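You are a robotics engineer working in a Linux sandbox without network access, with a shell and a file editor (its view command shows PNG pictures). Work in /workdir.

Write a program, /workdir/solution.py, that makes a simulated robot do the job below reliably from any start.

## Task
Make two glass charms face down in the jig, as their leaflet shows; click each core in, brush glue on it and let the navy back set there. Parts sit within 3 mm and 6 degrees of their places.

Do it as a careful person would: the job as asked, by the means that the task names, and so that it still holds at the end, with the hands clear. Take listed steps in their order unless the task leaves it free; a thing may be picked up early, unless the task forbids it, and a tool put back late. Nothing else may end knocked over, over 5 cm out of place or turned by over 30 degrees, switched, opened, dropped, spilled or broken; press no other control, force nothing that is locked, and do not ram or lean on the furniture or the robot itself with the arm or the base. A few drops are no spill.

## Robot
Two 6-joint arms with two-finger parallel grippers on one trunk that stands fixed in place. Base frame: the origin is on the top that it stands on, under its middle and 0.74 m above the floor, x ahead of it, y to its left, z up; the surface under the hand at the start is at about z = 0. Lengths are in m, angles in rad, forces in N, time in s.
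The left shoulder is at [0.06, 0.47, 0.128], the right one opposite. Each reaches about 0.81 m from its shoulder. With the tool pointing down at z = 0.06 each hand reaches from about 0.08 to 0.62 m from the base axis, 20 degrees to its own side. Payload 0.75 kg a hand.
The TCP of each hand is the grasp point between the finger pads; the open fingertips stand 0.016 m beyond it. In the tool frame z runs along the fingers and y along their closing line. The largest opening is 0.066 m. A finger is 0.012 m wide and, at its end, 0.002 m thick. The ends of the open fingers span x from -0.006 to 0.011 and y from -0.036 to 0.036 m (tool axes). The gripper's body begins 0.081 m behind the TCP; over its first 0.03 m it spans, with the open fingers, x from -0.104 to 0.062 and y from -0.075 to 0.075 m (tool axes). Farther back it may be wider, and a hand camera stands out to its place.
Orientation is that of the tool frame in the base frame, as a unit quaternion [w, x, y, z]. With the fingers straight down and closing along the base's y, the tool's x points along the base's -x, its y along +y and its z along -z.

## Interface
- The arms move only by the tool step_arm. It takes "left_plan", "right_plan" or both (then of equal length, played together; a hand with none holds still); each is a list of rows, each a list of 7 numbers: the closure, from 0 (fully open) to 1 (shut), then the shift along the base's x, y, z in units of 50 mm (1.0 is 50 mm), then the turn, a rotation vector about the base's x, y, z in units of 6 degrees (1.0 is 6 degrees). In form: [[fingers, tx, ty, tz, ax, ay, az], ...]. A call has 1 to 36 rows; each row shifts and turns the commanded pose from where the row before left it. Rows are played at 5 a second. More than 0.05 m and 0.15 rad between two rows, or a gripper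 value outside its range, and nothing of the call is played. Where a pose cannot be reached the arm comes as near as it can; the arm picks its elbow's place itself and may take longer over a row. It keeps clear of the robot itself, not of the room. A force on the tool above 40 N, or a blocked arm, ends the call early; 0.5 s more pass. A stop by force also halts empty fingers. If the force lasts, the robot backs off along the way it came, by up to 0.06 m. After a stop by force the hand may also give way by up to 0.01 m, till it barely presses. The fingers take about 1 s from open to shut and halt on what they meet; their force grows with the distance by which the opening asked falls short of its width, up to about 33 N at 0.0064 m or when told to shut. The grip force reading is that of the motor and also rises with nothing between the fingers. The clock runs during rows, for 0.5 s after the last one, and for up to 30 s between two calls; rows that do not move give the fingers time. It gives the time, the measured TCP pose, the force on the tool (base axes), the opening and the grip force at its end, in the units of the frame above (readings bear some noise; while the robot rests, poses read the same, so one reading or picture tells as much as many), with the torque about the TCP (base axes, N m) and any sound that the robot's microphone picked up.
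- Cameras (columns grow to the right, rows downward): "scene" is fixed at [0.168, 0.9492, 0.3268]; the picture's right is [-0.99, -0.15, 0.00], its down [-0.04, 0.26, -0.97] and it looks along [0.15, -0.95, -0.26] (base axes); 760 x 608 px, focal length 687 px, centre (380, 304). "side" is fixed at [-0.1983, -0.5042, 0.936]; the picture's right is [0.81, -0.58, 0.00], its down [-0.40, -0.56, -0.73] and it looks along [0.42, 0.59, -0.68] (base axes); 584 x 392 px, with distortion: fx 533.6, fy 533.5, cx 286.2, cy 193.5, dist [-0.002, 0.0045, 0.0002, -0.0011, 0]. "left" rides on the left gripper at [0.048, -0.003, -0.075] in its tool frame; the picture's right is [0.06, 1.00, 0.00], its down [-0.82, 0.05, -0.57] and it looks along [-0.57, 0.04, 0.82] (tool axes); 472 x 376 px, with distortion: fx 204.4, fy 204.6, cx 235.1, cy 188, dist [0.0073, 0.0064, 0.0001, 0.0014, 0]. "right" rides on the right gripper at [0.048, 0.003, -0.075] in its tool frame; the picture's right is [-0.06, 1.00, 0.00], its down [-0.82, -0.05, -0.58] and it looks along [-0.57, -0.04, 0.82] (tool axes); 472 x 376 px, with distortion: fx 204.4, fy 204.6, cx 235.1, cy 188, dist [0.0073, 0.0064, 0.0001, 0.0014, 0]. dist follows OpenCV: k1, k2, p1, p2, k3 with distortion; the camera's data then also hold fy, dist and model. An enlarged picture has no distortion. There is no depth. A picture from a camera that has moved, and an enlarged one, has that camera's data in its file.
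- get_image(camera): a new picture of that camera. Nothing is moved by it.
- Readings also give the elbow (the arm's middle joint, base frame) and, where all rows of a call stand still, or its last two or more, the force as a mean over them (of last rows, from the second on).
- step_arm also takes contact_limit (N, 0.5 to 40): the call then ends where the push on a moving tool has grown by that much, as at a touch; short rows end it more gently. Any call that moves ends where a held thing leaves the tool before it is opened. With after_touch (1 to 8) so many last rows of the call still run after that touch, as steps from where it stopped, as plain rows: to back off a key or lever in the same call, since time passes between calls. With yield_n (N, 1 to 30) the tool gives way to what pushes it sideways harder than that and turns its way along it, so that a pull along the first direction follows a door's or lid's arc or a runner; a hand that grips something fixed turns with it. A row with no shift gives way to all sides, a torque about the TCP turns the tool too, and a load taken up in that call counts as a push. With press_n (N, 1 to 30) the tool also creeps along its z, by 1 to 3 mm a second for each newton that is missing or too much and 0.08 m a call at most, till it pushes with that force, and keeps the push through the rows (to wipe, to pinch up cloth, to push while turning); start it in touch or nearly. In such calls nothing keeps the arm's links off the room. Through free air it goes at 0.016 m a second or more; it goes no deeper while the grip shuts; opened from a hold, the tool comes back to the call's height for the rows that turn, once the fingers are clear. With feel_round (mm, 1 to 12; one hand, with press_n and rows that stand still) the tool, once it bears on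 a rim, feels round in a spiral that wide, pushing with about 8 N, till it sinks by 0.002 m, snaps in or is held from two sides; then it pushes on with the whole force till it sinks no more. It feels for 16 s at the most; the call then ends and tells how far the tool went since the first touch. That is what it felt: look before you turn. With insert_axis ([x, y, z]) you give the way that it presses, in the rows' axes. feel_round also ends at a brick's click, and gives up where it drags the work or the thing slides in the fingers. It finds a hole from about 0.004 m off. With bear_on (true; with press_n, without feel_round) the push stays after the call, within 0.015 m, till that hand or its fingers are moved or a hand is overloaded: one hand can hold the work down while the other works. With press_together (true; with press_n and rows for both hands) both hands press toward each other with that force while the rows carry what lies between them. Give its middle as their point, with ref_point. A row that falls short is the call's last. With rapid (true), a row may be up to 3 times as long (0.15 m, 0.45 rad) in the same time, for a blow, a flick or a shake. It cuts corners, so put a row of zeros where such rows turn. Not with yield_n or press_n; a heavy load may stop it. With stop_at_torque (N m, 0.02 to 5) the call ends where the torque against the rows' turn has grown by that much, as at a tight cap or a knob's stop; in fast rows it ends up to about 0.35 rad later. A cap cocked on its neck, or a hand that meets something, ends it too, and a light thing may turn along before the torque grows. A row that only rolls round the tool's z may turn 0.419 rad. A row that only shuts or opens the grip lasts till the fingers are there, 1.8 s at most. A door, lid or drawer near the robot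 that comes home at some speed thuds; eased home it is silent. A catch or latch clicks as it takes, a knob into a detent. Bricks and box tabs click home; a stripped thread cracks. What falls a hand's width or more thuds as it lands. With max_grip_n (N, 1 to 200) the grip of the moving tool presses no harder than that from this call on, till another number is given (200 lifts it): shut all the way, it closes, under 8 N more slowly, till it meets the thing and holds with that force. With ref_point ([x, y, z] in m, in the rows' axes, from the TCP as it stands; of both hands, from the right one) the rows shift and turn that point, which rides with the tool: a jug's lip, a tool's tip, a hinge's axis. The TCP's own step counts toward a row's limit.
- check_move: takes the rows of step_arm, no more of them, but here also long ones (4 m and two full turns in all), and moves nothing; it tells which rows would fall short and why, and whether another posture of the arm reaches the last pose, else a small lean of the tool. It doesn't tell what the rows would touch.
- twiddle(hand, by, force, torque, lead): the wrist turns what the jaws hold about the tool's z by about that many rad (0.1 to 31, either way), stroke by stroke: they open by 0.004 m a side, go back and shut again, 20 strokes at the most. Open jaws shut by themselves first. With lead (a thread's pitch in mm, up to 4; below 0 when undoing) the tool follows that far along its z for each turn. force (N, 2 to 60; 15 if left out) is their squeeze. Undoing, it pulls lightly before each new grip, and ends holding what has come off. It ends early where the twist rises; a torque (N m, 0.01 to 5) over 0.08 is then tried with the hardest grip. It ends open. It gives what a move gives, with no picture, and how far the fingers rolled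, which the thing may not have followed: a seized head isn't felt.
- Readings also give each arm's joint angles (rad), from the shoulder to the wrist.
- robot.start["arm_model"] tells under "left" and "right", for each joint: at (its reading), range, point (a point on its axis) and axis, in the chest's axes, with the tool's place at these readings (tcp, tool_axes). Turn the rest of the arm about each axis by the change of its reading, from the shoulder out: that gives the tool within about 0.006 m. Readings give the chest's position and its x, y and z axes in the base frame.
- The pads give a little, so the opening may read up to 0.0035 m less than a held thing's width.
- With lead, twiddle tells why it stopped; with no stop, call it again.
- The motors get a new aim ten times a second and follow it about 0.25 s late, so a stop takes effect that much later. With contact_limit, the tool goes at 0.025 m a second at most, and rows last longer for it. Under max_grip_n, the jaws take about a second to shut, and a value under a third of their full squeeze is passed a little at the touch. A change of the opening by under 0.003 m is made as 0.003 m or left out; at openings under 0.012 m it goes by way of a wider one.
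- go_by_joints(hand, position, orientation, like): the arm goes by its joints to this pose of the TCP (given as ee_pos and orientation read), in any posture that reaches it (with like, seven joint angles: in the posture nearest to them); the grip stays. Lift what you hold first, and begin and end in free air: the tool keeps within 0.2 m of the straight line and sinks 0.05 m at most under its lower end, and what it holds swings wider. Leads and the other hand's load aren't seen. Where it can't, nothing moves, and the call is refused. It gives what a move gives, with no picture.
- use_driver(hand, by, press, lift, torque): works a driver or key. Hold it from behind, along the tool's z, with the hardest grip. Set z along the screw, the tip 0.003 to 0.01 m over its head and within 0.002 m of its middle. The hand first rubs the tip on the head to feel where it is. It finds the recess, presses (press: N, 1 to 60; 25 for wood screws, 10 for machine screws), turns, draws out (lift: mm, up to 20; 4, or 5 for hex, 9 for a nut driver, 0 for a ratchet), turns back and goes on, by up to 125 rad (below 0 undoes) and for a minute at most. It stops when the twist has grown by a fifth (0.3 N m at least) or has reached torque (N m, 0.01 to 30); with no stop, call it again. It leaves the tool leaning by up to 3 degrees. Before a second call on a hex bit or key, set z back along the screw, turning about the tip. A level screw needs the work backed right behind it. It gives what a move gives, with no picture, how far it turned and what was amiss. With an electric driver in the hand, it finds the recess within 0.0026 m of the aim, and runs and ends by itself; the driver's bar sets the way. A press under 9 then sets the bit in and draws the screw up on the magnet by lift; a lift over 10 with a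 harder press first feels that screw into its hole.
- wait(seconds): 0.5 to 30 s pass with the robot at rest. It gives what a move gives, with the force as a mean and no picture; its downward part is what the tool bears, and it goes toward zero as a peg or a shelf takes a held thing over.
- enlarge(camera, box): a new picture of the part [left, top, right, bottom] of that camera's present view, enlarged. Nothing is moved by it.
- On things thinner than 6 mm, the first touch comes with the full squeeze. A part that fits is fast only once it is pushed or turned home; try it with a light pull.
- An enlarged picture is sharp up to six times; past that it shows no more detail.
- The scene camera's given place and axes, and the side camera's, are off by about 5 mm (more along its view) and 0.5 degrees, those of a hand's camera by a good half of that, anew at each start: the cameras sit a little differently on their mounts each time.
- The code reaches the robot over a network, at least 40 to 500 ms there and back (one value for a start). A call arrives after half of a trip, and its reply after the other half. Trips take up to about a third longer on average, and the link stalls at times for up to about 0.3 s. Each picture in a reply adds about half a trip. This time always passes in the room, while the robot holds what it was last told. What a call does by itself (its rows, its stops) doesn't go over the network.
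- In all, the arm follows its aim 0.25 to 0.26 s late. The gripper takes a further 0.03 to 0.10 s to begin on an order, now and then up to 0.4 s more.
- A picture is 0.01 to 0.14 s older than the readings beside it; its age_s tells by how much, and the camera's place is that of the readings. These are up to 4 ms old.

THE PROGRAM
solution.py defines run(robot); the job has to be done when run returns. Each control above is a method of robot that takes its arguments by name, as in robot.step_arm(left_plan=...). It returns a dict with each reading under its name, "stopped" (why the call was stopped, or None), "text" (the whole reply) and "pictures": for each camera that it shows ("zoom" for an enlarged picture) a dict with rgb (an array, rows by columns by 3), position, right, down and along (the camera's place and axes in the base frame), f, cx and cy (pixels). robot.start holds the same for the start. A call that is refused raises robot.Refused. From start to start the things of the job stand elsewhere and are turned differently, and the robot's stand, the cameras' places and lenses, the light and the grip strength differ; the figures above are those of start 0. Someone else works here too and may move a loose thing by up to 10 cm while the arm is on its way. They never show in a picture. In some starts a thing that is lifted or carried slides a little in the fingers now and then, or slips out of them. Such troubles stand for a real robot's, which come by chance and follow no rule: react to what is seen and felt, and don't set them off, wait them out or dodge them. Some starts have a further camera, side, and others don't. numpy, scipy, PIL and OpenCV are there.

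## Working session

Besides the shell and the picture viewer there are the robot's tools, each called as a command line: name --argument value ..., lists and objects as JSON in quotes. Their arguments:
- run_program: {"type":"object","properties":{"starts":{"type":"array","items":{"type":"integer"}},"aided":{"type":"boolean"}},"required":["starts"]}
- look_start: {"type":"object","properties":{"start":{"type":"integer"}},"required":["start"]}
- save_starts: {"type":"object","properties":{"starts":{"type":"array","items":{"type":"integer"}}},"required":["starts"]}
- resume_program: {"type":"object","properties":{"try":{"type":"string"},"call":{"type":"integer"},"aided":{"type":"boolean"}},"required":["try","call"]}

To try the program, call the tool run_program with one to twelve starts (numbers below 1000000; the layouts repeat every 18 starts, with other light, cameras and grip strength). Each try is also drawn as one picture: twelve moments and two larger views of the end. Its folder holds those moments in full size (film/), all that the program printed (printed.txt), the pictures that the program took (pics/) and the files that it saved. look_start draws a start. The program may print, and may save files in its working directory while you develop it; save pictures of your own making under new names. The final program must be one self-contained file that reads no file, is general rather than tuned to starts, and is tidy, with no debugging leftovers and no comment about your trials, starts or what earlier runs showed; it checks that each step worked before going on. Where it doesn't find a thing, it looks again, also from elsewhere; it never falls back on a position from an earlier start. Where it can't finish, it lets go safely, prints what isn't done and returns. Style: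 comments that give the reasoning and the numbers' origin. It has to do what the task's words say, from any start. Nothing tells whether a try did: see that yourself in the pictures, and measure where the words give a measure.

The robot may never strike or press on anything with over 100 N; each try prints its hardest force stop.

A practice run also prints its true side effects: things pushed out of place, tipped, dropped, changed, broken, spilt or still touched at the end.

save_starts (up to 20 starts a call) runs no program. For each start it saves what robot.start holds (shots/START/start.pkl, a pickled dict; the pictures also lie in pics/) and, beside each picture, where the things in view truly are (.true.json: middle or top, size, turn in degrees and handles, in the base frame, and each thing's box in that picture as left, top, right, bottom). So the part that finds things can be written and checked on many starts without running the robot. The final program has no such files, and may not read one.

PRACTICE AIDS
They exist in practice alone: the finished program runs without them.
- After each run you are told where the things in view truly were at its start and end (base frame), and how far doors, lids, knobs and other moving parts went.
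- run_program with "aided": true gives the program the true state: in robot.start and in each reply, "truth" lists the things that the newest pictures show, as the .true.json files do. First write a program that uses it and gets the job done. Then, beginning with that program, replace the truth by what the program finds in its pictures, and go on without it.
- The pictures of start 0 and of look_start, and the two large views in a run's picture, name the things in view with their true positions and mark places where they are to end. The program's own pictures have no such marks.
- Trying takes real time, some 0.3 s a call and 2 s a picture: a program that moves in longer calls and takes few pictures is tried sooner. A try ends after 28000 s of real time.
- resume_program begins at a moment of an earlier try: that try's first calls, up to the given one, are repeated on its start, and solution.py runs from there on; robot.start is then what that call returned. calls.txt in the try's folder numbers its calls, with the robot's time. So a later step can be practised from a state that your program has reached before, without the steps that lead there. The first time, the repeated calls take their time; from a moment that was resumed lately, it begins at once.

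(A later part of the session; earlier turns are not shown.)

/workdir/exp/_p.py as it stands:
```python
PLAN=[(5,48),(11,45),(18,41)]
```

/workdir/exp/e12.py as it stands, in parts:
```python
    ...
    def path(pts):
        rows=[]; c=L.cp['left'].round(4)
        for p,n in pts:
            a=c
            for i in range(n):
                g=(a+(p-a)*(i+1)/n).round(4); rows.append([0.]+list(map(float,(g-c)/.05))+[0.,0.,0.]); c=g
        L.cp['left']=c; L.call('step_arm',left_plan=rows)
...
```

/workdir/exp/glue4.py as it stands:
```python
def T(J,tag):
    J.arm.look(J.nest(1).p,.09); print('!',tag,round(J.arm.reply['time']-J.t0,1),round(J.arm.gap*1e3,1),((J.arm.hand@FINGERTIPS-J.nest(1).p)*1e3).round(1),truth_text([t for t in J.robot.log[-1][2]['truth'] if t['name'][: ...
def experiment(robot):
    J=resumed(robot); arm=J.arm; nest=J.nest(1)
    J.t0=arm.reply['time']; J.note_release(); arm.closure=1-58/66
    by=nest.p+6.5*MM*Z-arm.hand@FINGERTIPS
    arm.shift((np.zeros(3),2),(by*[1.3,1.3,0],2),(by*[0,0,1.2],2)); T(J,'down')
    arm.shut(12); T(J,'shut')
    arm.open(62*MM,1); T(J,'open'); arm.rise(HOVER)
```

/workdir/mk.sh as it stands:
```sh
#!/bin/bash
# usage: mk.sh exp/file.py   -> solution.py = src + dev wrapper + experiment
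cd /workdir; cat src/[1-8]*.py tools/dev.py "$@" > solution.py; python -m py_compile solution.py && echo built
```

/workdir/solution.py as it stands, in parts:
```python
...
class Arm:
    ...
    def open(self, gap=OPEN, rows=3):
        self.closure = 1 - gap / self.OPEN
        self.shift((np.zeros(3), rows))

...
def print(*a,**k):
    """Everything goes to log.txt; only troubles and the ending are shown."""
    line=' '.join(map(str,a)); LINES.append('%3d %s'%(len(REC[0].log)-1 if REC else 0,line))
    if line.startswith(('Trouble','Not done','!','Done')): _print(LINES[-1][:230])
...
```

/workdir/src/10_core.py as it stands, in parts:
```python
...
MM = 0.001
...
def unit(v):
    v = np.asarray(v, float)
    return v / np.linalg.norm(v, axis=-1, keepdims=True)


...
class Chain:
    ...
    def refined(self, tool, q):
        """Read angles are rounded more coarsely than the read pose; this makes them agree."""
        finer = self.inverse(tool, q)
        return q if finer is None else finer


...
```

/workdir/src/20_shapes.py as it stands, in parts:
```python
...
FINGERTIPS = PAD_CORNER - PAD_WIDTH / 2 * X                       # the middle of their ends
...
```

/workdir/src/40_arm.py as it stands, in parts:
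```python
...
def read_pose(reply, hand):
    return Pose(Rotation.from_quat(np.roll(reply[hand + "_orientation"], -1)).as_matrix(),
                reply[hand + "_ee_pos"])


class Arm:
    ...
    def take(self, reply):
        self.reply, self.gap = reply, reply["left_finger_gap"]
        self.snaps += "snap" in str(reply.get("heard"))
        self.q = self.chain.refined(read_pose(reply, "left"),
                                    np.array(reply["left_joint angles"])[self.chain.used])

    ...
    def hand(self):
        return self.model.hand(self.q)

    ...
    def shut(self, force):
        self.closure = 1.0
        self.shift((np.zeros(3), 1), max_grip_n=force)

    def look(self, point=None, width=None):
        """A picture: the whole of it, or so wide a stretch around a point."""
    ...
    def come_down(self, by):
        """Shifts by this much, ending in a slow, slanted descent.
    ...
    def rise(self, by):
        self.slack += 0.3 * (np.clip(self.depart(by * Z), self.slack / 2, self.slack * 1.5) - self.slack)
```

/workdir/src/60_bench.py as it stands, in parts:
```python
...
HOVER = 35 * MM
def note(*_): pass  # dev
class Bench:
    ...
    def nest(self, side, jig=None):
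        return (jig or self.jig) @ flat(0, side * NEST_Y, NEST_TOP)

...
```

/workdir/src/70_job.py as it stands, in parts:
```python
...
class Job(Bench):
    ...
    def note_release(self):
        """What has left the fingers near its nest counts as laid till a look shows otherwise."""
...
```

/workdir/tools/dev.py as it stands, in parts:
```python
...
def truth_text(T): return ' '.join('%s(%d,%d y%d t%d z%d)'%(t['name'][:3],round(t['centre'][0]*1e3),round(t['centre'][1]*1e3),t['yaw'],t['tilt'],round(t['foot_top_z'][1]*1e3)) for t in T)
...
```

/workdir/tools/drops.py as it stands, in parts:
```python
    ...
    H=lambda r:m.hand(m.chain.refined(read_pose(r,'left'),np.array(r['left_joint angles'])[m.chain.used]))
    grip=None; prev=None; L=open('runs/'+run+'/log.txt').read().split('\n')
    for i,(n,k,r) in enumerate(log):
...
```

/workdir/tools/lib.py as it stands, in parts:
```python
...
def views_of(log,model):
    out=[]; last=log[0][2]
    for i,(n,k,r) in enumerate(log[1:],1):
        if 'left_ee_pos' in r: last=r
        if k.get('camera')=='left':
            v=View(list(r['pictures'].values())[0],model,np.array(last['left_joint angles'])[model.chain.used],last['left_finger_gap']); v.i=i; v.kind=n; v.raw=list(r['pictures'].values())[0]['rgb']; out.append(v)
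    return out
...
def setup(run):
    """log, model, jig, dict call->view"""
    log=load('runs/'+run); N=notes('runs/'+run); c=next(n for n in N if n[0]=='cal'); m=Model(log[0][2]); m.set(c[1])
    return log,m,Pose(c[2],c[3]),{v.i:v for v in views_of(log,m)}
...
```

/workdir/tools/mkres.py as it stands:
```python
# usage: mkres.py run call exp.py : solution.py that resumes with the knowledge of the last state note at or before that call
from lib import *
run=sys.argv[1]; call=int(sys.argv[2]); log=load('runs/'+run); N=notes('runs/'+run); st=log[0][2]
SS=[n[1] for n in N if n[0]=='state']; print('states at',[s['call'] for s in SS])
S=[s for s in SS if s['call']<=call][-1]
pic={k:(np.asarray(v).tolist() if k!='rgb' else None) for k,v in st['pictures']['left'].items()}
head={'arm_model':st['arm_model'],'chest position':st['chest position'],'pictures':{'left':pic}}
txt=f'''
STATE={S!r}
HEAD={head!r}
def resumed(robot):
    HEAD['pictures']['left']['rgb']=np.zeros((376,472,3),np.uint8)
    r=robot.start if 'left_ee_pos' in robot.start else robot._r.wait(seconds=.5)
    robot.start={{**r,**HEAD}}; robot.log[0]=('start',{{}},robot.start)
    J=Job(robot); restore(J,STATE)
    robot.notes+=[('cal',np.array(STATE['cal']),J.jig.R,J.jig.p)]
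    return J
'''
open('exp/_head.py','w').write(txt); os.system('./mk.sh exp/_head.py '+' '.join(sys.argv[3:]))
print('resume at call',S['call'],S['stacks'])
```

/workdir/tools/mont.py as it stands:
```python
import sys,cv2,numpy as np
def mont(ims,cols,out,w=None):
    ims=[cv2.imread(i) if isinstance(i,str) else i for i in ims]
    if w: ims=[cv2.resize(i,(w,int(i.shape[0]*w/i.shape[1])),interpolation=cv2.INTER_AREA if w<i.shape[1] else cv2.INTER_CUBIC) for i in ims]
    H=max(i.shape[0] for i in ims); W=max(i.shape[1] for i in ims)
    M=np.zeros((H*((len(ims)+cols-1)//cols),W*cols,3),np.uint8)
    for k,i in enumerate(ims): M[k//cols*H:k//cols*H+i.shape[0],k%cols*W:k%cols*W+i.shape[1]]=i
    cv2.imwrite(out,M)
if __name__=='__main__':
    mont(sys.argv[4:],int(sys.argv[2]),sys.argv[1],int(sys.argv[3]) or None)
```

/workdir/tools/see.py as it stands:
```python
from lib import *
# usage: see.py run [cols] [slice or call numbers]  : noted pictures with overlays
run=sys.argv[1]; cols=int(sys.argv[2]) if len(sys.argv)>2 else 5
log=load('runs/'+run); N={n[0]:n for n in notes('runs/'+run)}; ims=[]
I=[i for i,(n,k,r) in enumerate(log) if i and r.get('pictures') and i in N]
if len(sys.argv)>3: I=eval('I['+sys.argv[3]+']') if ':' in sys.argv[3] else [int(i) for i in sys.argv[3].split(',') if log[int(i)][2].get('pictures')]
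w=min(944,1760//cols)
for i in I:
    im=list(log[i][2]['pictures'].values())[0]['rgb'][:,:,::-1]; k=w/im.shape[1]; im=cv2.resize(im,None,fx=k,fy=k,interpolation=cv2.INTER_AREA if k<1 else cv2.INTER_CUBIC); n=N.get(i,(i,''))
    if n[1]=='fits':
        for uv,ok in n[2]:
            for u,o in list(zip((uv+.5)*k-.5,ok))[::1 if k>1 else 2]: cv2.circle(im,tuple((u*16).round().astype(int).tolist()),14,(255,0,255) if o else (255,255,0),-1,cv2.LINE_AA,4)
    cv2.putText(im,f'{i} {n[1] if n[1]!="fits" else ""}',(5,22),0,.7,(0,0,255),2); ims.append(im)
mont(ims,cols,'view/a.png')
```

resume_program --try "062_start52" --call 415 --aided true

```text
start 52: the program ran to its end; ended at 1134 s after 20 calls; force stops 0; side effects: glass charm back is still touched; picture: runs/071_start52/film.png
truly, at the start (base frame, m): brass bezel middle [0.233, 0.377, 0.012], turned 33.0 degrees; glass cabochon middle [0.208, 0.458, 0.018], turned -102.0 degrees; picture disc middle [0.272, 0.373, 0.019], turned -102.0 degrees; navy card back middle [0.343, 0.359, 0.019], turned -102.0 degrees; brass bezel middle [0.392, 0.03, 0.009], turned -95.0 degrees; glass cabochon middle [0.25, -0.094, 0.018], turned -87.0 degrees; picture disc middle [0.327, -0.021, 0.019], turned -87.0 degrees; navy card back middle [0.399, -0.017, 0.019], turned -87.0 degrees; inked core middle [0.287, 0.442, 0.02], turned -102.0 degrees; inked core middle [0.33, -0.091, 0.02], turned -87.0 degrees; album page middle [0.375, -0.463, 0.017], turned -90.0 degrees; album page middle [0.375, -0.551, 0.017], turned -90.0 degrees; album front cover middle [0.375, -0.375, 0.018], turned -90.0 degrees; album leaflet middle [0.559, -0.375, 0.133], turned -90.0 degrees; page board middle [0.375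, -0.375, 0.008], turned -90.0 degrees; sample charm middle [0.359, 0.427, 0.014], turned -102.0 degrees
truly, at the end (base frame, m): brass bezel middle [0.295, 0.2, 0.024], turned -90.0 degrees; navy card back middle [0.286, 0.2, 0.028], turned -91.0 degrees; brass bezel middle [0.294, 0.12, 0.024], turned -91.0 degrees; glass cabochon middle [0.285, 0.121, 0.02], turned -88.0 degrees; navy card back middle [0.29, 0.125, 0.035], turned -90.0 degrees; inked core middle [0.286, 0.2, 0.026], turned -92.0 degrees; inked core middle [0.285, 0.12, 0.026], turned -90.0 degrees; album page middle [0.375, -0.463, 0.017], turned -90.0 degrees; right layer board middle [0.324, -0.055, 0.022], turned -87.0 degrees; album page middle [0.375, -0.551, 0.017], turned -90.0 degrees; album front cover middle [0.375, -0.375, 0.018], turned -90.0 degrees; album leaflet middle [0.559, -0.375, 0.133], turned -90.0 degrees; page board middle [0.375, -0.375, 0.008], turned -90.0 degrees; brush glue middle [0.395, -0.087, 0.068], turned -88.0 degrees; nut board middle [0.245, -0.525, 0.004], turned -90.0 degrees; album page middle [0.375, -0.287, 0.017], turned -90.0 degrees
 20 ! held over [ 0.67  0.74 -0.  ] [ 4.84  4.21 14.73]
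```

```bash
cd /workdir && sed -e 's/nest(1)/nest(-1)/g; s/\[1\]-.2)/[1]-.12)/' exp/glue4.py > exp/glue4r.py && python tools/mkres.py 071_start52 1000 exp/glue4r.py; tail -1 runs/071_start52/calls.txt; cat runs/025_start15/printed.txt runs/026_start15/printed.txt | cut -c1-220; python - <<'E'
import sys; sys.path.insert(0,'tools')
from lib import *
for r in ('025_start15','027_start15'):
    print([l for l in open('runs/'+r+'/calls.txt').read().split('\n')][-45::4])
E
grep -n "def experiment" -A8 runs/02[34]_start15/solution.py | cut -c1-240; tail -3 runs/024_start15/calls.txt; grep -n "glue\|stroke\|done\|time" runs/024_start15/printed.txt | head -20 | cut -c1-200
```

```text
built
states at [20]
resume at call 20 {1: 5, -1: 4}
435 1134.1 s step_arm
back 1 [-0.29  0.54  1.23] 1.0 yaw -45 lean 0
   pick miss [ 0.3  -0.65 -0.12] gap 0.0372
   rose [ 1.12  0.4  37.19] [ 0.   26.43 14.71  0.    6.9   0.  ]
   bezel on nest [-0.71  0.31 -0.  ] 0.96
   jig [0.14 0.19 0.28] 0.87 held moved [-0.06  0.06  0.06] [ 0.01 -0.28 -0.  ] 0.42
   miss [-0.36 -0.4   0.02] over 3.9780420436468353 [ 0.9 -1.2  5. ]
   after: bezel [-0.54  0.18 -0.  ] 0.76 tab -1 0.54
   TRUE pic(284,201 y-91 t0 z24) nav(285,200 y-91 t0 z29) bra(294,200 y-92 t0 z28) ink(284,200 y-91 t0 z28)
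placed 777.9 21
   T [([0.285, 0.2, 0.028], -91.0, 0, [0.028, 0.029]), ([0.389, -0.02, 0.019], -100.0, 0, [0.018, 0.019])]
drag at 792.3 [ 0.05 -0.57  8.66] [ 0.   0.9 14.6] [-0.24 -0.6  -0.05] [ 6.1  5.2 13.8] []
   T [([0.285, 0.2, 0.028], -91.0, 0, [0.028, 0.029]), ([0.389, -0.02, 0.019], -100.0, 0, [0.018, 0.019])]
back -1 [-0.07  0.28  0.49] 0.99 yaw -60 lean 20
   pick miss [0.53 0.12 0.64] gap 0.0372
   rose [ 1.08 -1.18 33.63] [ 0.   33.75 12.1   0.    6.05  0.  ]
   bezel on nest [-0.46  0.27 -0.  ] 0.94
   jig [-0.03  0.27  0.43] 0.92 held moved [-0.38 -0.    0.09] [-0.06  2.4   0.  ] 0.24
   miss [-0.02  0.21  0.15] over 5.547901488839857 [0.9 1.2 5.1]
   after: bezel [ 0.18  0.56 -0.  ] 0.8 tab 2 0.53
   TRUE bra(294,121 y-89 t0 z28) pic(285,121 y-90 t0 z24) nav(284,121 y-89 t0 z29) ink(285,121 y-89 t0 z28)
placed 854.0 51
   T [([0.285, 0.2, 0.028], -91.0, 0, [0.028, 0.029]), ([0.284, 0.121, 0.028], -89.0, 0, [0.028, 0.029])]
drag at 931.9 [ 0.89 -0.54  8.52] [ 4.1 -4.7 10.4] [-1.19 -0.99  0.03] [6.7 0.8 9.1] []
   T [([0.285, 0.2, 0.028], -91.0, 0, [0.028, 0.029]), ([0.283, 0.12, 0.028], -89.0, 0, [0.028, 0.029])]
drag at 955.8 [ 0.08 -1.1   8.72] [ 2.  -0.6 11.2] [-0.13 -0.13 -0.02] [10.9  1.4 13.4] []
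   T [([0.285, 0.2, 0.028], -91.0, 0, [0.028, 0.029]), ([0.283, 0.12, 0.028], -89.0, 0, [0.028, 0.029])]
now 779.3
  gap 0.042 [-0.47  0.82  6.43]
  gap 0.037 [-0.67 -0.3   7.36]
shear at 817.3 [-0.06  0.01  0.03] [2.9 2.  6.7] 0.0372 []
shear at 817.3 [-0.12 -0.13  0.08] [5.8 3.8 6.9] 0.037 []
shear at 817.3 [-0.43 -0.25  0.23] [10.7  3.4  8.1] 0.0372 []
   T [([0.284, 0.2, 0.028], -82.0, 0, [0.028, 0.029]), ([0.389, -0.02, 0.019], -100.0, 0, [0.018, 0.019])]
   T [([0.284, 0.2, 0.026], -81.0, 0, [0.025, 0.028]), ([0.284, 0.12, 0.026], -90.0, 0, [0.025, 0.028])]
['323 800.1 s enlarge', '327 808.6 s enlarge', '331 821.3 s step_arm', '335 831.0 s step_arm', '339 844.3 s step_arm', '343 854.0 s step_arm', '347 918.2 s step_arm', '351 929.4 s step_arm', '355 939.5 s step_arm', '359 944.8 s step_arm', '363 958.6 s step_arm', '']
['323 1060.5 s step_arm', '327 1077.5 s step_arm', '331 1085.0 s step_arm', '335 1098.4 s step_arm', '339 1108.7 s enlarge', '343 1143.8 s step_arm', '347 1154.3 s step_arm', '351 1165.0 s step_arm', '355 1172.6 s step_arm', '359 1185.9 s step_arm', '363 1195.3 s step_arm', '']
runs/023_start15/solution.py:1318:def experiment(robot):
runs/023_start15/solution.py-1319-    J=resumed(robot,4,1); arm=J.arm; arm.open()
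runs/023_start15/solution.py-1320-    J.take_brush(); J.glue(1); J.glue(-1); J.return_brush(); tell('brush'); print(arm.reply['time'],len(robot.log)-1)
runs/023_start15/solution.py-1321-    arm.open(); mid=J.jig@(28*MM*Z); J.hover(Pose(pointing(-.8,0),mid+.06*Z))
runs/023_start15/solution.py-1322-    for i in range(10):
runs/023_start15/solution.py-1323-        arm.look(mid,.1); note('pic'); r=robot.wait(seconds=30); print(r['time'],r['text'].split('chest axes')[1].split('\n')[1:])
--
runs/024_start15/solution.py:1323:def experiment(robot):
runs/024_start15/solution.py-1324-    J=resumed(robot,4,1); arm=J.arm; arm.open()
runs/024_start15/solution.py-1325-    J.take_brush(); J.glue(1); J.glue(-1); J.return_brush(); tell('brush'); print(arm.reply['time'],len(robot.log)-1)
runs/024_start15/solution.py-1326-    arm.open(); mid=J.jig@(28*MM*Z); J.hover(Pose(pointing(-.8,0),mid+.06*Z))
runs/024_start15/solution.py-1327-    for i in range(10):
runs/024_start15/solution.py-1328-        arm.look(mid,.1); note('pic'); r=robot.wait(seconds=30); print(r['time'],r['text'].split('chest axes')[1].split('\n')[1:])
315 1018.4 s wait
316 1018.8 s enlarge
317 1049.8 s wait
4:   stroke [-0.11  0.76 -0.49] [ -2.74 -10.45   0.21] 643.0
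5:   stroke [-0.36 -0.13 -0.96] [-10.75  -1.2    0.07] 660.7
8:   stroke [-0.18  0.19  0.87] [-3.47 -9.09 -0.13] 682.1
9:   stroke [0.07 0.64 0.16] [-9.38  0.71 -0.53] 704.1
```

resume_program --try "071_start52" --call 435 --aided true

```text
start 52: the program ran to its end; ended at 1145 s after 7 calls; force stops 0; side effects: none; picture: runs/072_start52/film.png
truly, at the start (base frame, m): brass bezel middle [0.233, 0.377, 0.012], turned 33.0 degrees; glass cabochon middle [0.208, 0.458, 0.018], turned -102.0 degrees; picture disc middle [0.272, 0.373, 0.019], turned -102.0 degrees; navy card back middle [0.343, 0.359, 0.019], turned -102.0 degrees; brass bezel middle [0.392, 0.03, 0.009], turned -95.0 degrees; glass cabochon middle [0.25, -0.094, 0.018], turned -87.0 degrees; picture disc middle [0.327, -0.021, 0.019], turned -87.0 degrees; navy card back middle [0.399, -0.017, 0.019], turned -87.0 degrees; inked core middle [0.287, 0.442, 0.02], turned -102.0 degrees; inked core middle [0.33, -0.091, 0.02], turned -87.0 degrees; album page middle [0.375, -0.463, 0.017], turned -90.0 degrees; album page middle [0.375, -0.551, 0.017], turned -90.0 degrees; album front cover middle [0.375, -0.375, 0.018], turned -90.0 degrees; album leaflet middle [0.559, -0.375, 0.133], turned -90.0 degrees; page board middle [0.375, -0.375, 0.008], turned -90.0 degrees; sample charm middle [0.359, 0.427, 0.014], turned -102.0 degrees
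truly, at the end (base frame, m): brass bezel middle [0.295, 0.2, 0.024], turned -90.0 degrees; navy card back middle [0.286, 0.2, 0.028], turned -91.0 degrees; brass bezel middle [0.296, 0.118, 0.027], turned -85.0 degrees; picture disc middle [0.286, 0.118, 0.026], turned -86.0 degrees; navy card back middle [0.292, 0.126, 0.031], turned -81.0 degrees; inked core middle [0.286, 0.2, 0.026], turned -92.0 degrees; inked core middle [0.286, 0.118, 0.029], turned -83.0 degrees; album page middle [0.375, -0.463, 0.017], turned -90.0 degrees; right layer board middle [0.324, -0.055, 0.022], turned -87.0 degrees; album page middle [0.375, -0.551, 0.017], turned -90.0 degrees; album front cover middle [0.375, -0.375, 0.018], turned -90.0 degrees; album leaflet middle [0.559, -0.375, 0.133], turned -90.0 degrees; page board middle [0.375, -0.375, 0.008], turned -90.0 degrees; brush glue middle [0.395, -0.087, 0.068], turned -88.0 degrees; nut board middle [0.245, -0.525, 0.004], turned -90.0 degrees; album page middle [0.375, -0.287, 0.017], turned -90.0 degrees
  2 ! down 3.0 57.9 [-0.3 -0.7  6.7] nav(294,129 y-84 t29 z46) ink(287,122 y-86 t29 z50)
  4 ! shut 8.7 50.1 [0.3 0.2 4.9] nav(295,133 y-68 t56 z60) ink(290,127 y-71 t56 z67)
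  6 ! open 10.6 62.1 [-0.2  0.   4.9] nav(292,126 y-81 t7 z34) ink(286,118 y-83 t7 z34)
```

```bash
cd /workdir && sed -e 's/arm.shut(12)/arm.shut(200)/' exp/glue4.py > exp/glue5.py && python tools/mkres.py 066_start52 1000 exp/glue5.py
```

```text
built
states at [20]
resume at call 20 {1: 4, -1: 4}
```

resume_program --try "066_start52" --call 411 --aided true

```text
start 52: the program ran to its end; ended at 1078 s after 7 calls; force stops 0; side effects: none; picture: runs/073_start52/film.png
truly, at the start (base frame, m): brass bezel middle [0.233, 0.377, 0.012], turned 33.0 degrees; glass cabochon middle [0.208, 0.458, 0.018], turned -102.0 degrees; picture disc middle [0.272, 0.373, 0.019], turned -102.0 degrees; navy card back middle [0.343, 0.359, 0.019], turned -102.0 degrees; brass bezel middle [0.392, 0.03, 0.009], turned -95.0 degrees; glass cabochon middle [0.25, -0.094, 0.018], turned -87.0 degrees; picture disc middle [0.327, -0.021, 0.019], turned -87.0 degrees; navy card back middle [0.399, -0.017, 0.019], turned -87.0 degrees; inked core middle [0.287, 0.442, 0.02], turned -102.0 degrees; inked core middle [0.33, -0.091, 0.02], turned -87.0 degrees; album page middle [0.375, -0.463, 0.017], turned -90.0 degrees; album page middle [0.375, -0.551, 0.017], turned -90.0 degrees; album front cover middle [0.375, -0.375, 0.018], turned -90.0 degrees; album leaflet middle [0.559, -0.375, 0.133], turned -90.0 degrees; page board middle [0.375, -0.375, 0.008], turned -90.0 degrees; sample charm middle [0.359, 0.427, 0.014], turned -102.0 degrees
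truly, at the end (base frame, m): brass bezel middle [0.294, 0.2, 0.024], turned -89.0 degrees; navy card back middle [0.287, 0.2, 0.028], turned -96.0 degrees; brass bezel middle [0.294, 0.12, 0.024], turned -91.0 degrees; navy card back middle [0.399, -0.016, 0.019], turned -87.0 degrees; inked core middle [0.285, 0.199, 0.026], turned -91.0 degrees; inked core middle [0.285, 0.12, 0.026], turned -90.0 degrees; album page middle [0.375, -0.463, 0.017], turned -90.0 degrees; album page middle [0.375, -0.551, 0.017], turned -90.0 degrees; album front cover middle [0.375, -0.375, 0.018], turned -90.0 degrees; album leaflet middle [0.559, -0.375, 0.133], turned -90.0 degrees; page board middle [0.375, -0.375, 0.008], turned -90.0 degrees; left layer board middle [0.275, 0.409, 0.009], turned -102.0 degrees; sample charm middle [0.359, 0.427, 0.014], turned -102.0 degrees; nut board middle [0.245, -0.525, 0.004], turned -90.0 degrees; album page middle [0.375, -0.287, 0.017], turned -90.0 degrees; right layer board middle [0.324, -0.055, 0.022], turned -87.0 degrees
  2 ! down 2.4 58.2 [-2.3 -1.8  6.2] nav(291,204 y-94 t0 z29) ink(286,200 y-92 t0 z28)
  4 ! shut 4.8 44.6 [-2.5 -0.8  5. ] nav(281,196 y-95 t0 z29) ink(284,199 y-91 t0 z28)
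  6 ! open 6.5 61.4 [-2.3 -0.2  5.7] nav(287,200 y-96 t0 z29) ink(285,199 y-91 t0 z28)
```

```bash
cd /workdir && cat > exp/glue6.py <<'E'
def T(J,tag):
    J.arm.look(J.nest(1).p,.09); print('!',tag,round(J.arm.reply['time']-J.t0,1),round(J.arm.gap*1e3,1),((J.arm.hand@FINGERTIPS-J.nest(1).p)*1e3).round(1),truth_text([t for t in J.robot.log[-1][2]['truth'] if t['name'][:3] in('nav','ink') and abs(t['centre'][1]-.2)<.04 and abs(t['centre'][0]-.29)<.05]))
def experiment(robot):
    J=resumed(robot); arm=J.arm; nest=J.nest(1); J.t0=arm.reply['time']
    T(J,'before'); note('pic')
    for i in range(WAIT//30): arm.take(robot.wait(seconds=30))
    T(J,'after'); note('pic')
    arm.open(62*MM,1); J.note_release()
    arm.come_down(nest.p+9*MM*Z-arm.hand@FINGERTIPS); arm.come_down(nest.p+7*MM*Z-arm.hand@FINGERTIPS)
    arm.take(robot.wait(seconds=30)); T(J,'laid')
    arm.shut(12); T(J,'shut')
    arm.open(62*MM,1); T(J,'open'); arm.rise(HOVER)
E
echo 'WAIT=600' > exp/_p.py; python tools/mkres.py 066_start52 1000 exp/_p.py exp/glue6.py
```

```text
built
states at [20]
resume at call 20 {1: 4, -1: 4}
```

resume_program --try "066_start52" --call 411 --aided true

```text
start 52: the program ran to its end; ended at 1728 s after 32 calls; force stops 0; side effects: none; picture: runs/074_start52/film.png
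truly, at the start (base frame, m): brass bezel middle [0.233, 0.377, 0.012], turned 33.0 degrees; glass cabochon middle [0.208, 0.458, 0.018], turned -102.0 degrees; picture disc middle [0.272, 0.373, 0.019], turned -102.0 degrees; navy card back middle [0.343, 0.359, 0.019], turned -102.0 degrees; brass bezel middle [0.392, 0.03, 0.009], turned -95.0 degrees; glass cabochon middle [0.25, -0.094, 0.018], turned -87.0 degrees; picture disc middle [0.327, -0.021, 0.019], turned -87.0 degrees; navy card back middle [0.399, -0.017, 0.019], turned -87.0 degrees; inked core middle [0.287, 0.442, 0.02], turned -102.0 degrees; inked core middle [0.33, -0.091, 0.02], turned -87.0 degrees; album page middle [0.375, -0.463, 0.017], turned -90.0 degrees; album page middle [0.375, -0.551, 0.017], turned -90.0 degrees; album front cover middle [0.375, -0.375, 0.018], turned -90.0 degrees; album leaflet middle [0.559, -0.375, 0.133], turned -90.0 degrees; page board middle [0.375, -0.375, 0.008], turned -90.0 degrees; sample charm middle [0.359, 0.427, 0.014], turned -102.0 degrees
truly, at the end (base frame, m): brass bezel middle [0.294, 0.201, 0.024], turned -88.0 degrees; navy card back middle [0.287, 0.206, 0.028], turned -91.0 degrees; brass bezel middle [0.294, 0.12, 0.024], turned -91.0 degrees; navy card back middle [0.399, -0.016, 0.019], turned -87.0 degrees; inked core middle [0.284, 0.2, 0.026], turned -89.0 degrees; inked core middle [0.285, 0.12, 0.026], turned -90.0 degrees; album page middle [0.375, -0.463, 0.017], turned -90.0 degrees; album page middle [0.375, -0.551, 0.017], turned -90.0 degrees; album front cover middle [0.375, -0.375, 0.018], turned -90.0 degrees; album leaflet middle [0.559, -0.375, 0.133], turned -90.0 degrees; page board middle [0.375, -0.375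, 0.008], turned -90.0 degrees; left layer board middle [0.275, 0.409, 0.009], turned -102.0 degrees; sample charm middle [0.359, 0.427, 0.014], turned -102.0 degrees; nut board middle [0.245, -0.525, 0.004], turned -90.0 degrees; album page middle [0.375, -0.287, 0.017], turned -90.0 degrees; right layer board middle [0.324, -0.055, 0.022], turned -87.0 degrees
  1 ! before 0.0 37.1 [ 5.6  4.7 12.3] nav(291,204 y-94 t1 z35) ink(286,200 y-92 t0 z28)
 22 ! after 611.7 37.1 [3.6 6.  8.3] nav(289,206 y-94 t0 z31) ink(285,200 y-92 t0 z28)
 27 ! laid 652.5 62.2 [-1.   1.9  2.7] nav(287,206 y-91 t0 z29) ink(284,200 y-89 t0 z28)
 29 ! shut 654.7 51.8 [-1.4  1.8  2.6] nav(287,206 y-91 t0 z29) ink(284,200 y-89 t0 z28)
 31 ! open 656.2 61.9 [-1.3  1.9  2.6] nav(287,206 y-91 t0 z29) ink(284,200 y-89 t0 z28)
```

```bash
cd /workdir && sed -i "s/    T(J,'before'); note('pic')/    over=arm.hand@FINGERTIPS; arm.rise(25*MM); T(J,'before'); note('pic')/; s/    arm.open(62\*MM,1); J.note_release()/    arm.settle(FINGERTIPS,over,np.ones(3)*1.5*MM); arm.open(62*MM,1); J.note_release()/" exp/glue6.py && python tools/mkres.py 066_start52 1000 exp/_p.py exp/glue6.py
```

```text
built
states at [20]
resume at call 20 {1: 4, -1: 4}
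```

resume_program --try "066_start52" --call 411 --aided true

```text
start 52: the program ran to its end; ended at 1740 s after 35 calls; force stops 0; side effects: none; picture: runs/075_start52/film.png
truly, at the start (base frame, m): brass bezel middle [0.233, 0.377, 0.012], turned 33.0 degrees; glass cabochon middle [0.208, 0.458, 0.018], turned -102.0 degrees; picture disc middle [0.272, 0.373, 0.019], turned -102.0 degrees; navy card back middle [0.343, 0.359, 0.019], turned -102.0 degrees; brass bezel middle [0.392, 0.03, 0.009], turned -95.0 degrees; glass cabochon middle [0.25, -0.094, 0.018], turned -87.0 degrees; picture disc middle [0.327, -0.021, 0.019], turned -87.0 degrees; navy card back middle [0.399, -0.017, 0.019], turned -87.0 degrees; inked core middle [0.287, 0.442, 0.02], turned -102.0 degrees; inked core middle [0.33, -0.091, 0.02], turned -87.0 degrees; album page middle [0.375, -0.463, 0.017], turned -90.0 degrees; album page middle [0.375, -0.551, 0.017], turned -90.0 degrees; album front cover middle [0.375, -0.375, 0.018], turned -90.0 degrees; album leaflet middle [0.559, -0.375, 0.133], turned -90.0 degrees; page board middle [0.375, -0.375, 0.008], turned -90.0 degrees; sample charm middle [0.359, 0.427, 0.014], turned -102.0 degrees
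truly, at the end (base frame, m): brass bezel middle [0.295, 0.2, 0.024], turned -90.0 degrees; glass cabochon middle [0.286, 0.201, 0.02], turned -91.0 degrees; picture disc middle [0.286, 0.2, 0.024], turned -91.0 degrees; navy card back middle [0.29, 0.204, 0.028], turned -93.0 degrees; brass bezel middle [0.294, 0.12, 0.024], turned -91.0 degrees; glass cabochon middle [0.285, 0.121, 0.02], turned -88.0 degrees; picture disc middle [0.285, 0.121, 0.024], turned -91.0 degrees; navy card back middle [0.399, -0.016, 0.019], turned -87.0 degrees; inked core middle [0.286, 0.2, 0.026], turned -92.0 degrees; inked core middle [0.285, 0.12, 0.026], turned -90.0 degrees; album page middle [0.375, -0.463, 0.017], turned -90.0 degrees; album page middle [0.375, -0.551, 0.017], turned -90.0 degrees; album front cover middle [0.375, -0.375, 0.018], turned -90.0 degrees; album leaflet middle [0.559, -0.375, 0.133], turned -90.0 degrees; page board middle [0.375, -0.375, 0.008], turned -90.0 degrees; left layer board middle [0.275, 0.409, 0.009], turned -102.0 degrees
  2 ! before 2.0 37.4 [ 4.3  5.  38.4] nav(290,205 y-90 t1 z62) ink(286,200 y-92 t0 z28)
 23 ! after 613.7 37.3 [ 6.6  2.6 48.4] nav(292,202 y-92 t2 z72) ink(286,200 y-92 t0 z28)
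 30 ! laid 664.3 62.2 [-1.5  2.   3.8] nav(291,204 y-92 t0 z29) ink(286,200 y-92 t0 z28)
 32 ! shut 666.4 50.9 [-1.7  1.8  3.8] nav(290,204 y-93 t0 z29) ink(286,200 y-92 t0 z28)
 34 ! open 668.0 61.8 [-1.7  1.9  3.8] nav(290,204 y-93 t0 z29) ink(286,200 y-92 t0 z28)
```

```bash
cd /workdir && cat > tools/firstmiss.py <<'E'
from lib import *
out=[]
for run in sys.argv[1:]:
    run=run.replace('runs/','')
    try: log,m,jig,V=setup(run)
    except Exception as e: continue
    H=lambda r:m.hand(m.chain.refined(read_pose(r,'left'),np.array(r['left_joint angles'])[m.chain.used]))
    L=open('runs/'+run+'/log.txt').read().split('\n')
    for l in L:
        if l.split()[1:2]==['lay']:
            i=int(l.split()[0]); j=i
            while not log[j-1][2].get('pictures'): j-=1
            P=[H(log[k][2])@FINGERTIPS for k in range(j,i+1)]
            d=(P[0]-P[-1])*1e3; away=unit((P[-1]-m.chain.points[0])*[1,1,0])
            out.append((d@away,d@np.cross(Z,away),d[2],len(P)))
out=np.array(out); print(len(out),out.mean(0).round(2),out.std(0).round(2),np.percentile(np.hypot(out[:,0],out[:,1]),[50,75,90,99]).round(1),np.percentile(out[:,2],[1,10,50,90,99]).round(1))
E
python tools/firstmiss.py runs/062_*; python tools/see.py 062_start51 4 201,223,238,272,309,333,350,391
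```

```text
113 [-0.59 -0.03  6.83  4.27] [0.76 0.71 3.24 1.36] [1.1 1.4 1.7 2.5] [ 1.2  3.9  5.8 12.5 15.1]
```

View /workdir/view/a.png

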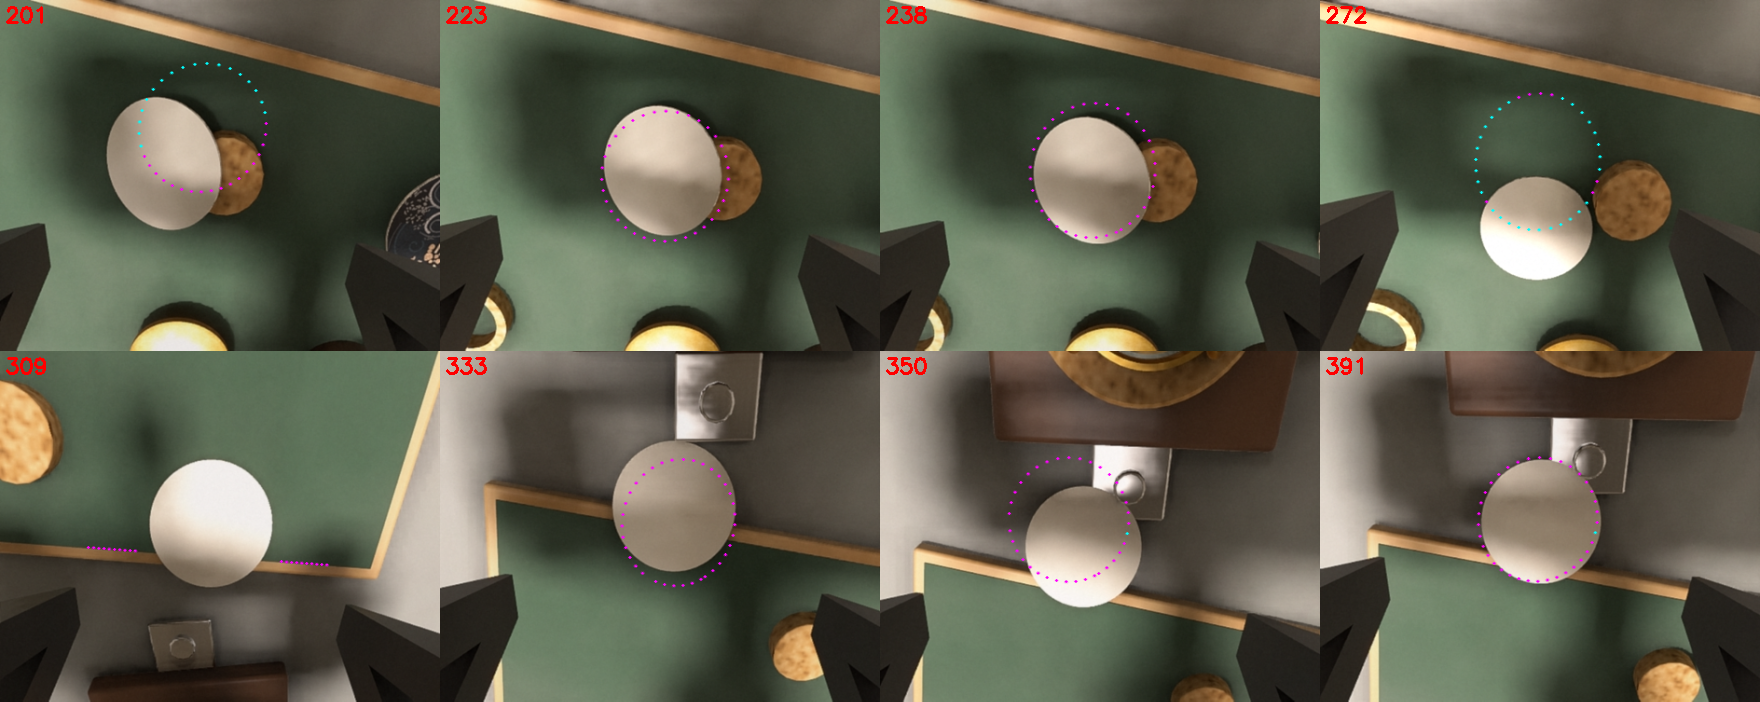

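```bash
cd /workdir && cat src/50_room.py; for f in runs/0[3-6]*/log.txt; do grep -H -B3 "  edge " $f | grep -v "slide from" | awk -v f=$f '/slid/{s=$0} /picture|back/{p=$0} /edge/{print substr(f,6,12), s, "|", p, "|", $0}' | sed 's/runs[^ ]*log.txt[-:]//g'; done | cut -c1-190 | tail -40
```

```text
# ---------------------------------------------------------------- knowing the room

# Places and leans of the tool from which the hand camera sees the whole work top.
SURVEY = [(0.28, 0.08, 0.24, 0), (0.17, 0.10, 0.25, 0), (0.19, 0.30, 0.25, 0),
          (0.30, 0.36, 0.25, 0), (0.39, 0.33, 0.25, 10), (0.35, 0.10, 0.25, 15)]
TOP_LOW, TOP_HIGH = (0.02, -0.24), (0.62, 0.62)
# Looks at the jig: headings and leans that turn each wrist joint over a wide range, and distances
# from which it fills the picture. The close ones come last, when the errors are roughly known.
JIG_LOOKS = [(0, -15, 0.21), (-90, -20, 0.21), (-140, 5, 0.21), (-170, -20, 0.19), (-100, 10, 0.21),
             (-45, -25, 0.19), (5, 10, 0.21), (50, -20, 0.19), (90, 0, 0.19), (20, -5, 0.16),
             (-50, 10, 0.18), (-70, -5, 0.15)]


class Block:
    """Something standing on the table: a rectangle with a rounded border, up to a height."""

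    def __init__(self, pose, half, radius, top):
        self.back, self.half, self.radius, self.top = pose.inverse(), np.array(half) * MM, radius * MM, top * MM

    def distance(self, points):
        local = self.back @ points
        beside = np.linalg.norm((np.abs(local[..., :2]) - self.half).clip(0), axis=-1) - self.radius
        return np.maximum(beside, local[..., 2] - self.top)


class Slope:
    """The leaflets, which stand in a row and lean back by 32 degrees."""

    def __init__(self, foot):
        self.foot, self.out = foot.p, foot.R @ [-np.cos(32 * DEG), 0, np.sin(32 * DEG)]

    def distance(self, points):
        return (points - self.foot) @ self.out


def clearance(obstacles, points):
    return min(obstacle.distance(points).min() for obstacle in obstacles)


class Routes:
    """The easiest ways for a disc that is slid over a top, from its place to all others."""
    STEP = 3 * MM

    def __init__(self, start, radius, firm, yielding):
        line = np.arange(-0.2, 0.62, self.STEP)
        self.points = np.stack(np.meshgrid(line, line, [start[2]], indexing="ij"), -1)[:, :, 0]

        def room(obstacles, height):
            free = np.min([obstacle.distance(self.points + height * Z) for obstacle in obstacles], 0) > 0
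            return (distance_transform_edt(free) - distance_transform_edt(~free)) * self.STEP

        # It keeps on its top and off what is firm; where it must, it shoves aside what yields.
        # The gripper's body likes to keep away from what is tall.
        cost = (1 + 1e4 * ((room(firm, 2 * MM) < radius) | (room(firm, -2 * MM) > -8 * MM))
                + ((radius + 10 * MM - room(firm + yielding, 2 * MM)).clip(0) / (3 * MM)) ** 2
                + ((0.15 - room(firm + yielding, 0.11)).clip(0) / 0.03) ** 2)
        self.total = np.full(cost.shape, np.inf)
        self.total[self.cell(start)] = 0
        for _ in range(sum(cost.shape)):
            self.total = np.minimum(self.total, cv2.erode(self.total, None) + cost)

    def cell(self, place):
        return tuple(np.round((place - self.points[0, 0])[:2] / self.STEP).astype(int))

    def effort(self, end):
        return self.total[self.cell(end)]

    def way(self, end):
        """Places some 15 mm apart, the last one being the end."""
        cells = [self.cell(end)]
        while self.total[cells[-1]] > 0:
            i, j = cells[-1]
            cells.append(min(((i + a, j + b) for a in (0, -1, 1) for b in (0, -1, 1)), key=lambda c: self.total[c]))
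        smooth = gaussian_filter1d(self.points[tuple(np.transpose(cells))], 2, axis=0, mode="nearest")
        return np.vstack([smooth[4:-2:4][::-1], end])


class Calibration:
    """Learns the arm's errors, and where the jig and the boards lie, from their edges in pictures."""

    def __init__(self, model):
        self.model, self.x = model, np.zeros(len(Model.SPREAD))
        self.first, self.edges, self.fingers = [], [], []

    def add_thing(self, guess):
        self.first.append(guess)
        self.x = np.r_[self.x, 0, 0, 0]
        return len(self.first) - 1

    def pose(self, thing, x=None):
        along, across, yaw = (self.x if x is None else x)[len(Model.SPREAD):].reshape(-1, 3)[thing]
        return self.first[thing].nudged(np.array([along, across, 0, 0, 0, yaw]))

    def misfit(self, x):
        self.model.set(x)
        # The arm's own scatter blurs the things' edges, but not the fingers'.
        return np.concatenate([m.misfit(self.pose(thing, x).inverse() @ m.view.camera) / 3
                               for thing, m in self.edges] + [m.misfit(self.model.mount) for m in self.fingers])

    def adjust(self, softness, rounds=3):
        """Fits all edges so far; returns their median misfit."""
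        sigma = np.r_[Model.SPREAD, [0.03, 0.03, 0.1] * len(self.first)]
        self.x = least_squares(self.misfit, sigma, softness, self.x, rounds)
        return np.median(np.abs(self.misfit(self.x)))

    def add_view(self, thing, view, outline, guess, doubt):
        fit = Fit([view], outline, guess, doubt)
        if fit.support > 0.6:
            self.edges.append((thing, fit.matches[0]))
        return fit.support > 0.6

    def add_fingers(self, view):
        for reach in (16, 8, 4, 2.5):
            self.fingers = [Matches(view, self.model.mount, finger_outline(view.gap), reach, masked=False)]
            self.adjust(reach / 4, 2)
043_start11/  |  71 back 1 [-2.63  0.71 -0.45] 0.92 yaw 179 lean 0 |  71   edge [11.74 -0.1  -0.45] 1.0
043_start11/  87    slid [-1.19 -0.92 -0.26] 0.2 |  93 back 1 [-0.41  0.25 -0.66] 0.97 yaw 180 lean 0 |  93   edge [ 1.85 -0.   -0.66] 1.0
043_start11/ 107    slid [ 0.26 -0.34  0.02] 0.2 | 113 back 1 [ 2.24  0.23 -0.64] 0.94 yaw 180 lean 0 | 113   edge [ 5.93  0.   -0.64] 1.0
043_start11/ 126    slid [ 0.29  0.61 -0.  ] -0.0 | 132 back 1 [-0.27 -0.03 -0.37] 0.96 yaw 180 lean 0 | 132   edge [ 3.65 -0.   -0.37] 1.0
045_start11/  |  71 back 1 [-2.5   0.39 -0.58] 0.9 yaw 179 lean 0 |  71   edge [12.37 -0.12 -0.58] 1.0
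045_start11/  81    slid [-0.14  0.31 -0.  ] -0.3 |  87 back 1 [-1.42  0.06 -0.59] 0.96 yaw 180 lean 0 |  87   edge [ 1.85  0.   -0.59] 1.0
045_start11/  98    slid [-0.63 -0.25 -0.2 ] -0.1 | 104 back 1 [ 0.42  0.52 -0.6 ] 0.97 yaw 180 lean 0 | 104   edge [ 3.31 -0.   -0.6 ] 1.0
045_start11/  98    slid [-0.63 -0.25 -0.2 ] -0.1 | 206 back 1 [-1.17 -0.26 -0.62] 0.93 yaw 179 lean 0 | 206   edge [13.94 -0.13 -0.62] 1.0
045_start11/ 216    slid [ 0.29  0.67 -0.2 ] -0.0 | 222 back 1 [-1.7   0.34 -0.6 ] 0.96 yaw 180 lean 0 | 222   edge [ 2.01  0.   -0.6 ] 1.0
045_start11/ 233    slid [-0.57 -0.36  0.  ] -0.2 | 239 back 1 [ 0.47  0.28 -0.35] 0.94 yaw 180 lean 0 | 239   edge [ 3.69 -0.   -0.35] 1.0
060_start34/  | 319 picture 1 [-0.7  -0.13  1.27] 0.99 yaw 180 lean 0 | 319   edge [15.    0.07  0.08] 1.0
060_start34/ 329    slid [ 0.23  0.34 -0.18] 0.1 | 335 picture 1 [0.05 0.25 0.86] 1.0 yaw 180 lean 0 | 335   edge [3.02 0.   0.05] 1.0
060_start37/  | 515 back 1 [-0.64  0.03  1.22] 0.97 yaw 180 lean 0 | 515   edge [12.82  0.08  0.05] 1.0
060_start37/ 525    slid [ 0.02  0.28 -0.13] 0.3 | 531 back 1 [-0.43  0.07  1.42] 0.98 yaw 180 lean 0 | 531   edge [ 1.9  -0.    0.05] 1.0
060_start38/ 217    slid [-0.33 -0.09 -0.18] 0.2 | 223 picture -1 [-3.87 -2.14  0.88] 1.0 yaw 87 lean 0 | 223   edge [17.27 -0.03  0.03] 1.0
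060_start38/ 234    slid [-1.7  -0.59  0.39] -0.1 | 240 picture -1 [4.02 1.95 0.64] 1.0 yaw 87 lean 0 | 240   edge [1.84 0.01 0.06] 1.0
060_start41/ 236    slid [-0.5   0.35  0.15] -0.0 | 242 picture 1 [0.48 0.4  2.26] 1.0 yaw -103 lean 0 | 242   edge [15.17  0.05  0.01] 1.0
060_start41/ 252    slid [-0.37  0.08 -0.06] -0.1 | 258 picture 1 [ 0.16 -0.98  1.67] 0.99 yaw -104 lean 0 | 258   edge [1.74 0.   0.07] 1.0
062_start51/ 303    slid [0.35 1.38 0.27] 0.2 | 309 picture -1 [3.05 0.58 0.81] 1.0 yaw 81 lean 0 | 309   edge [13.46  0.03  0.04] 1.0
```

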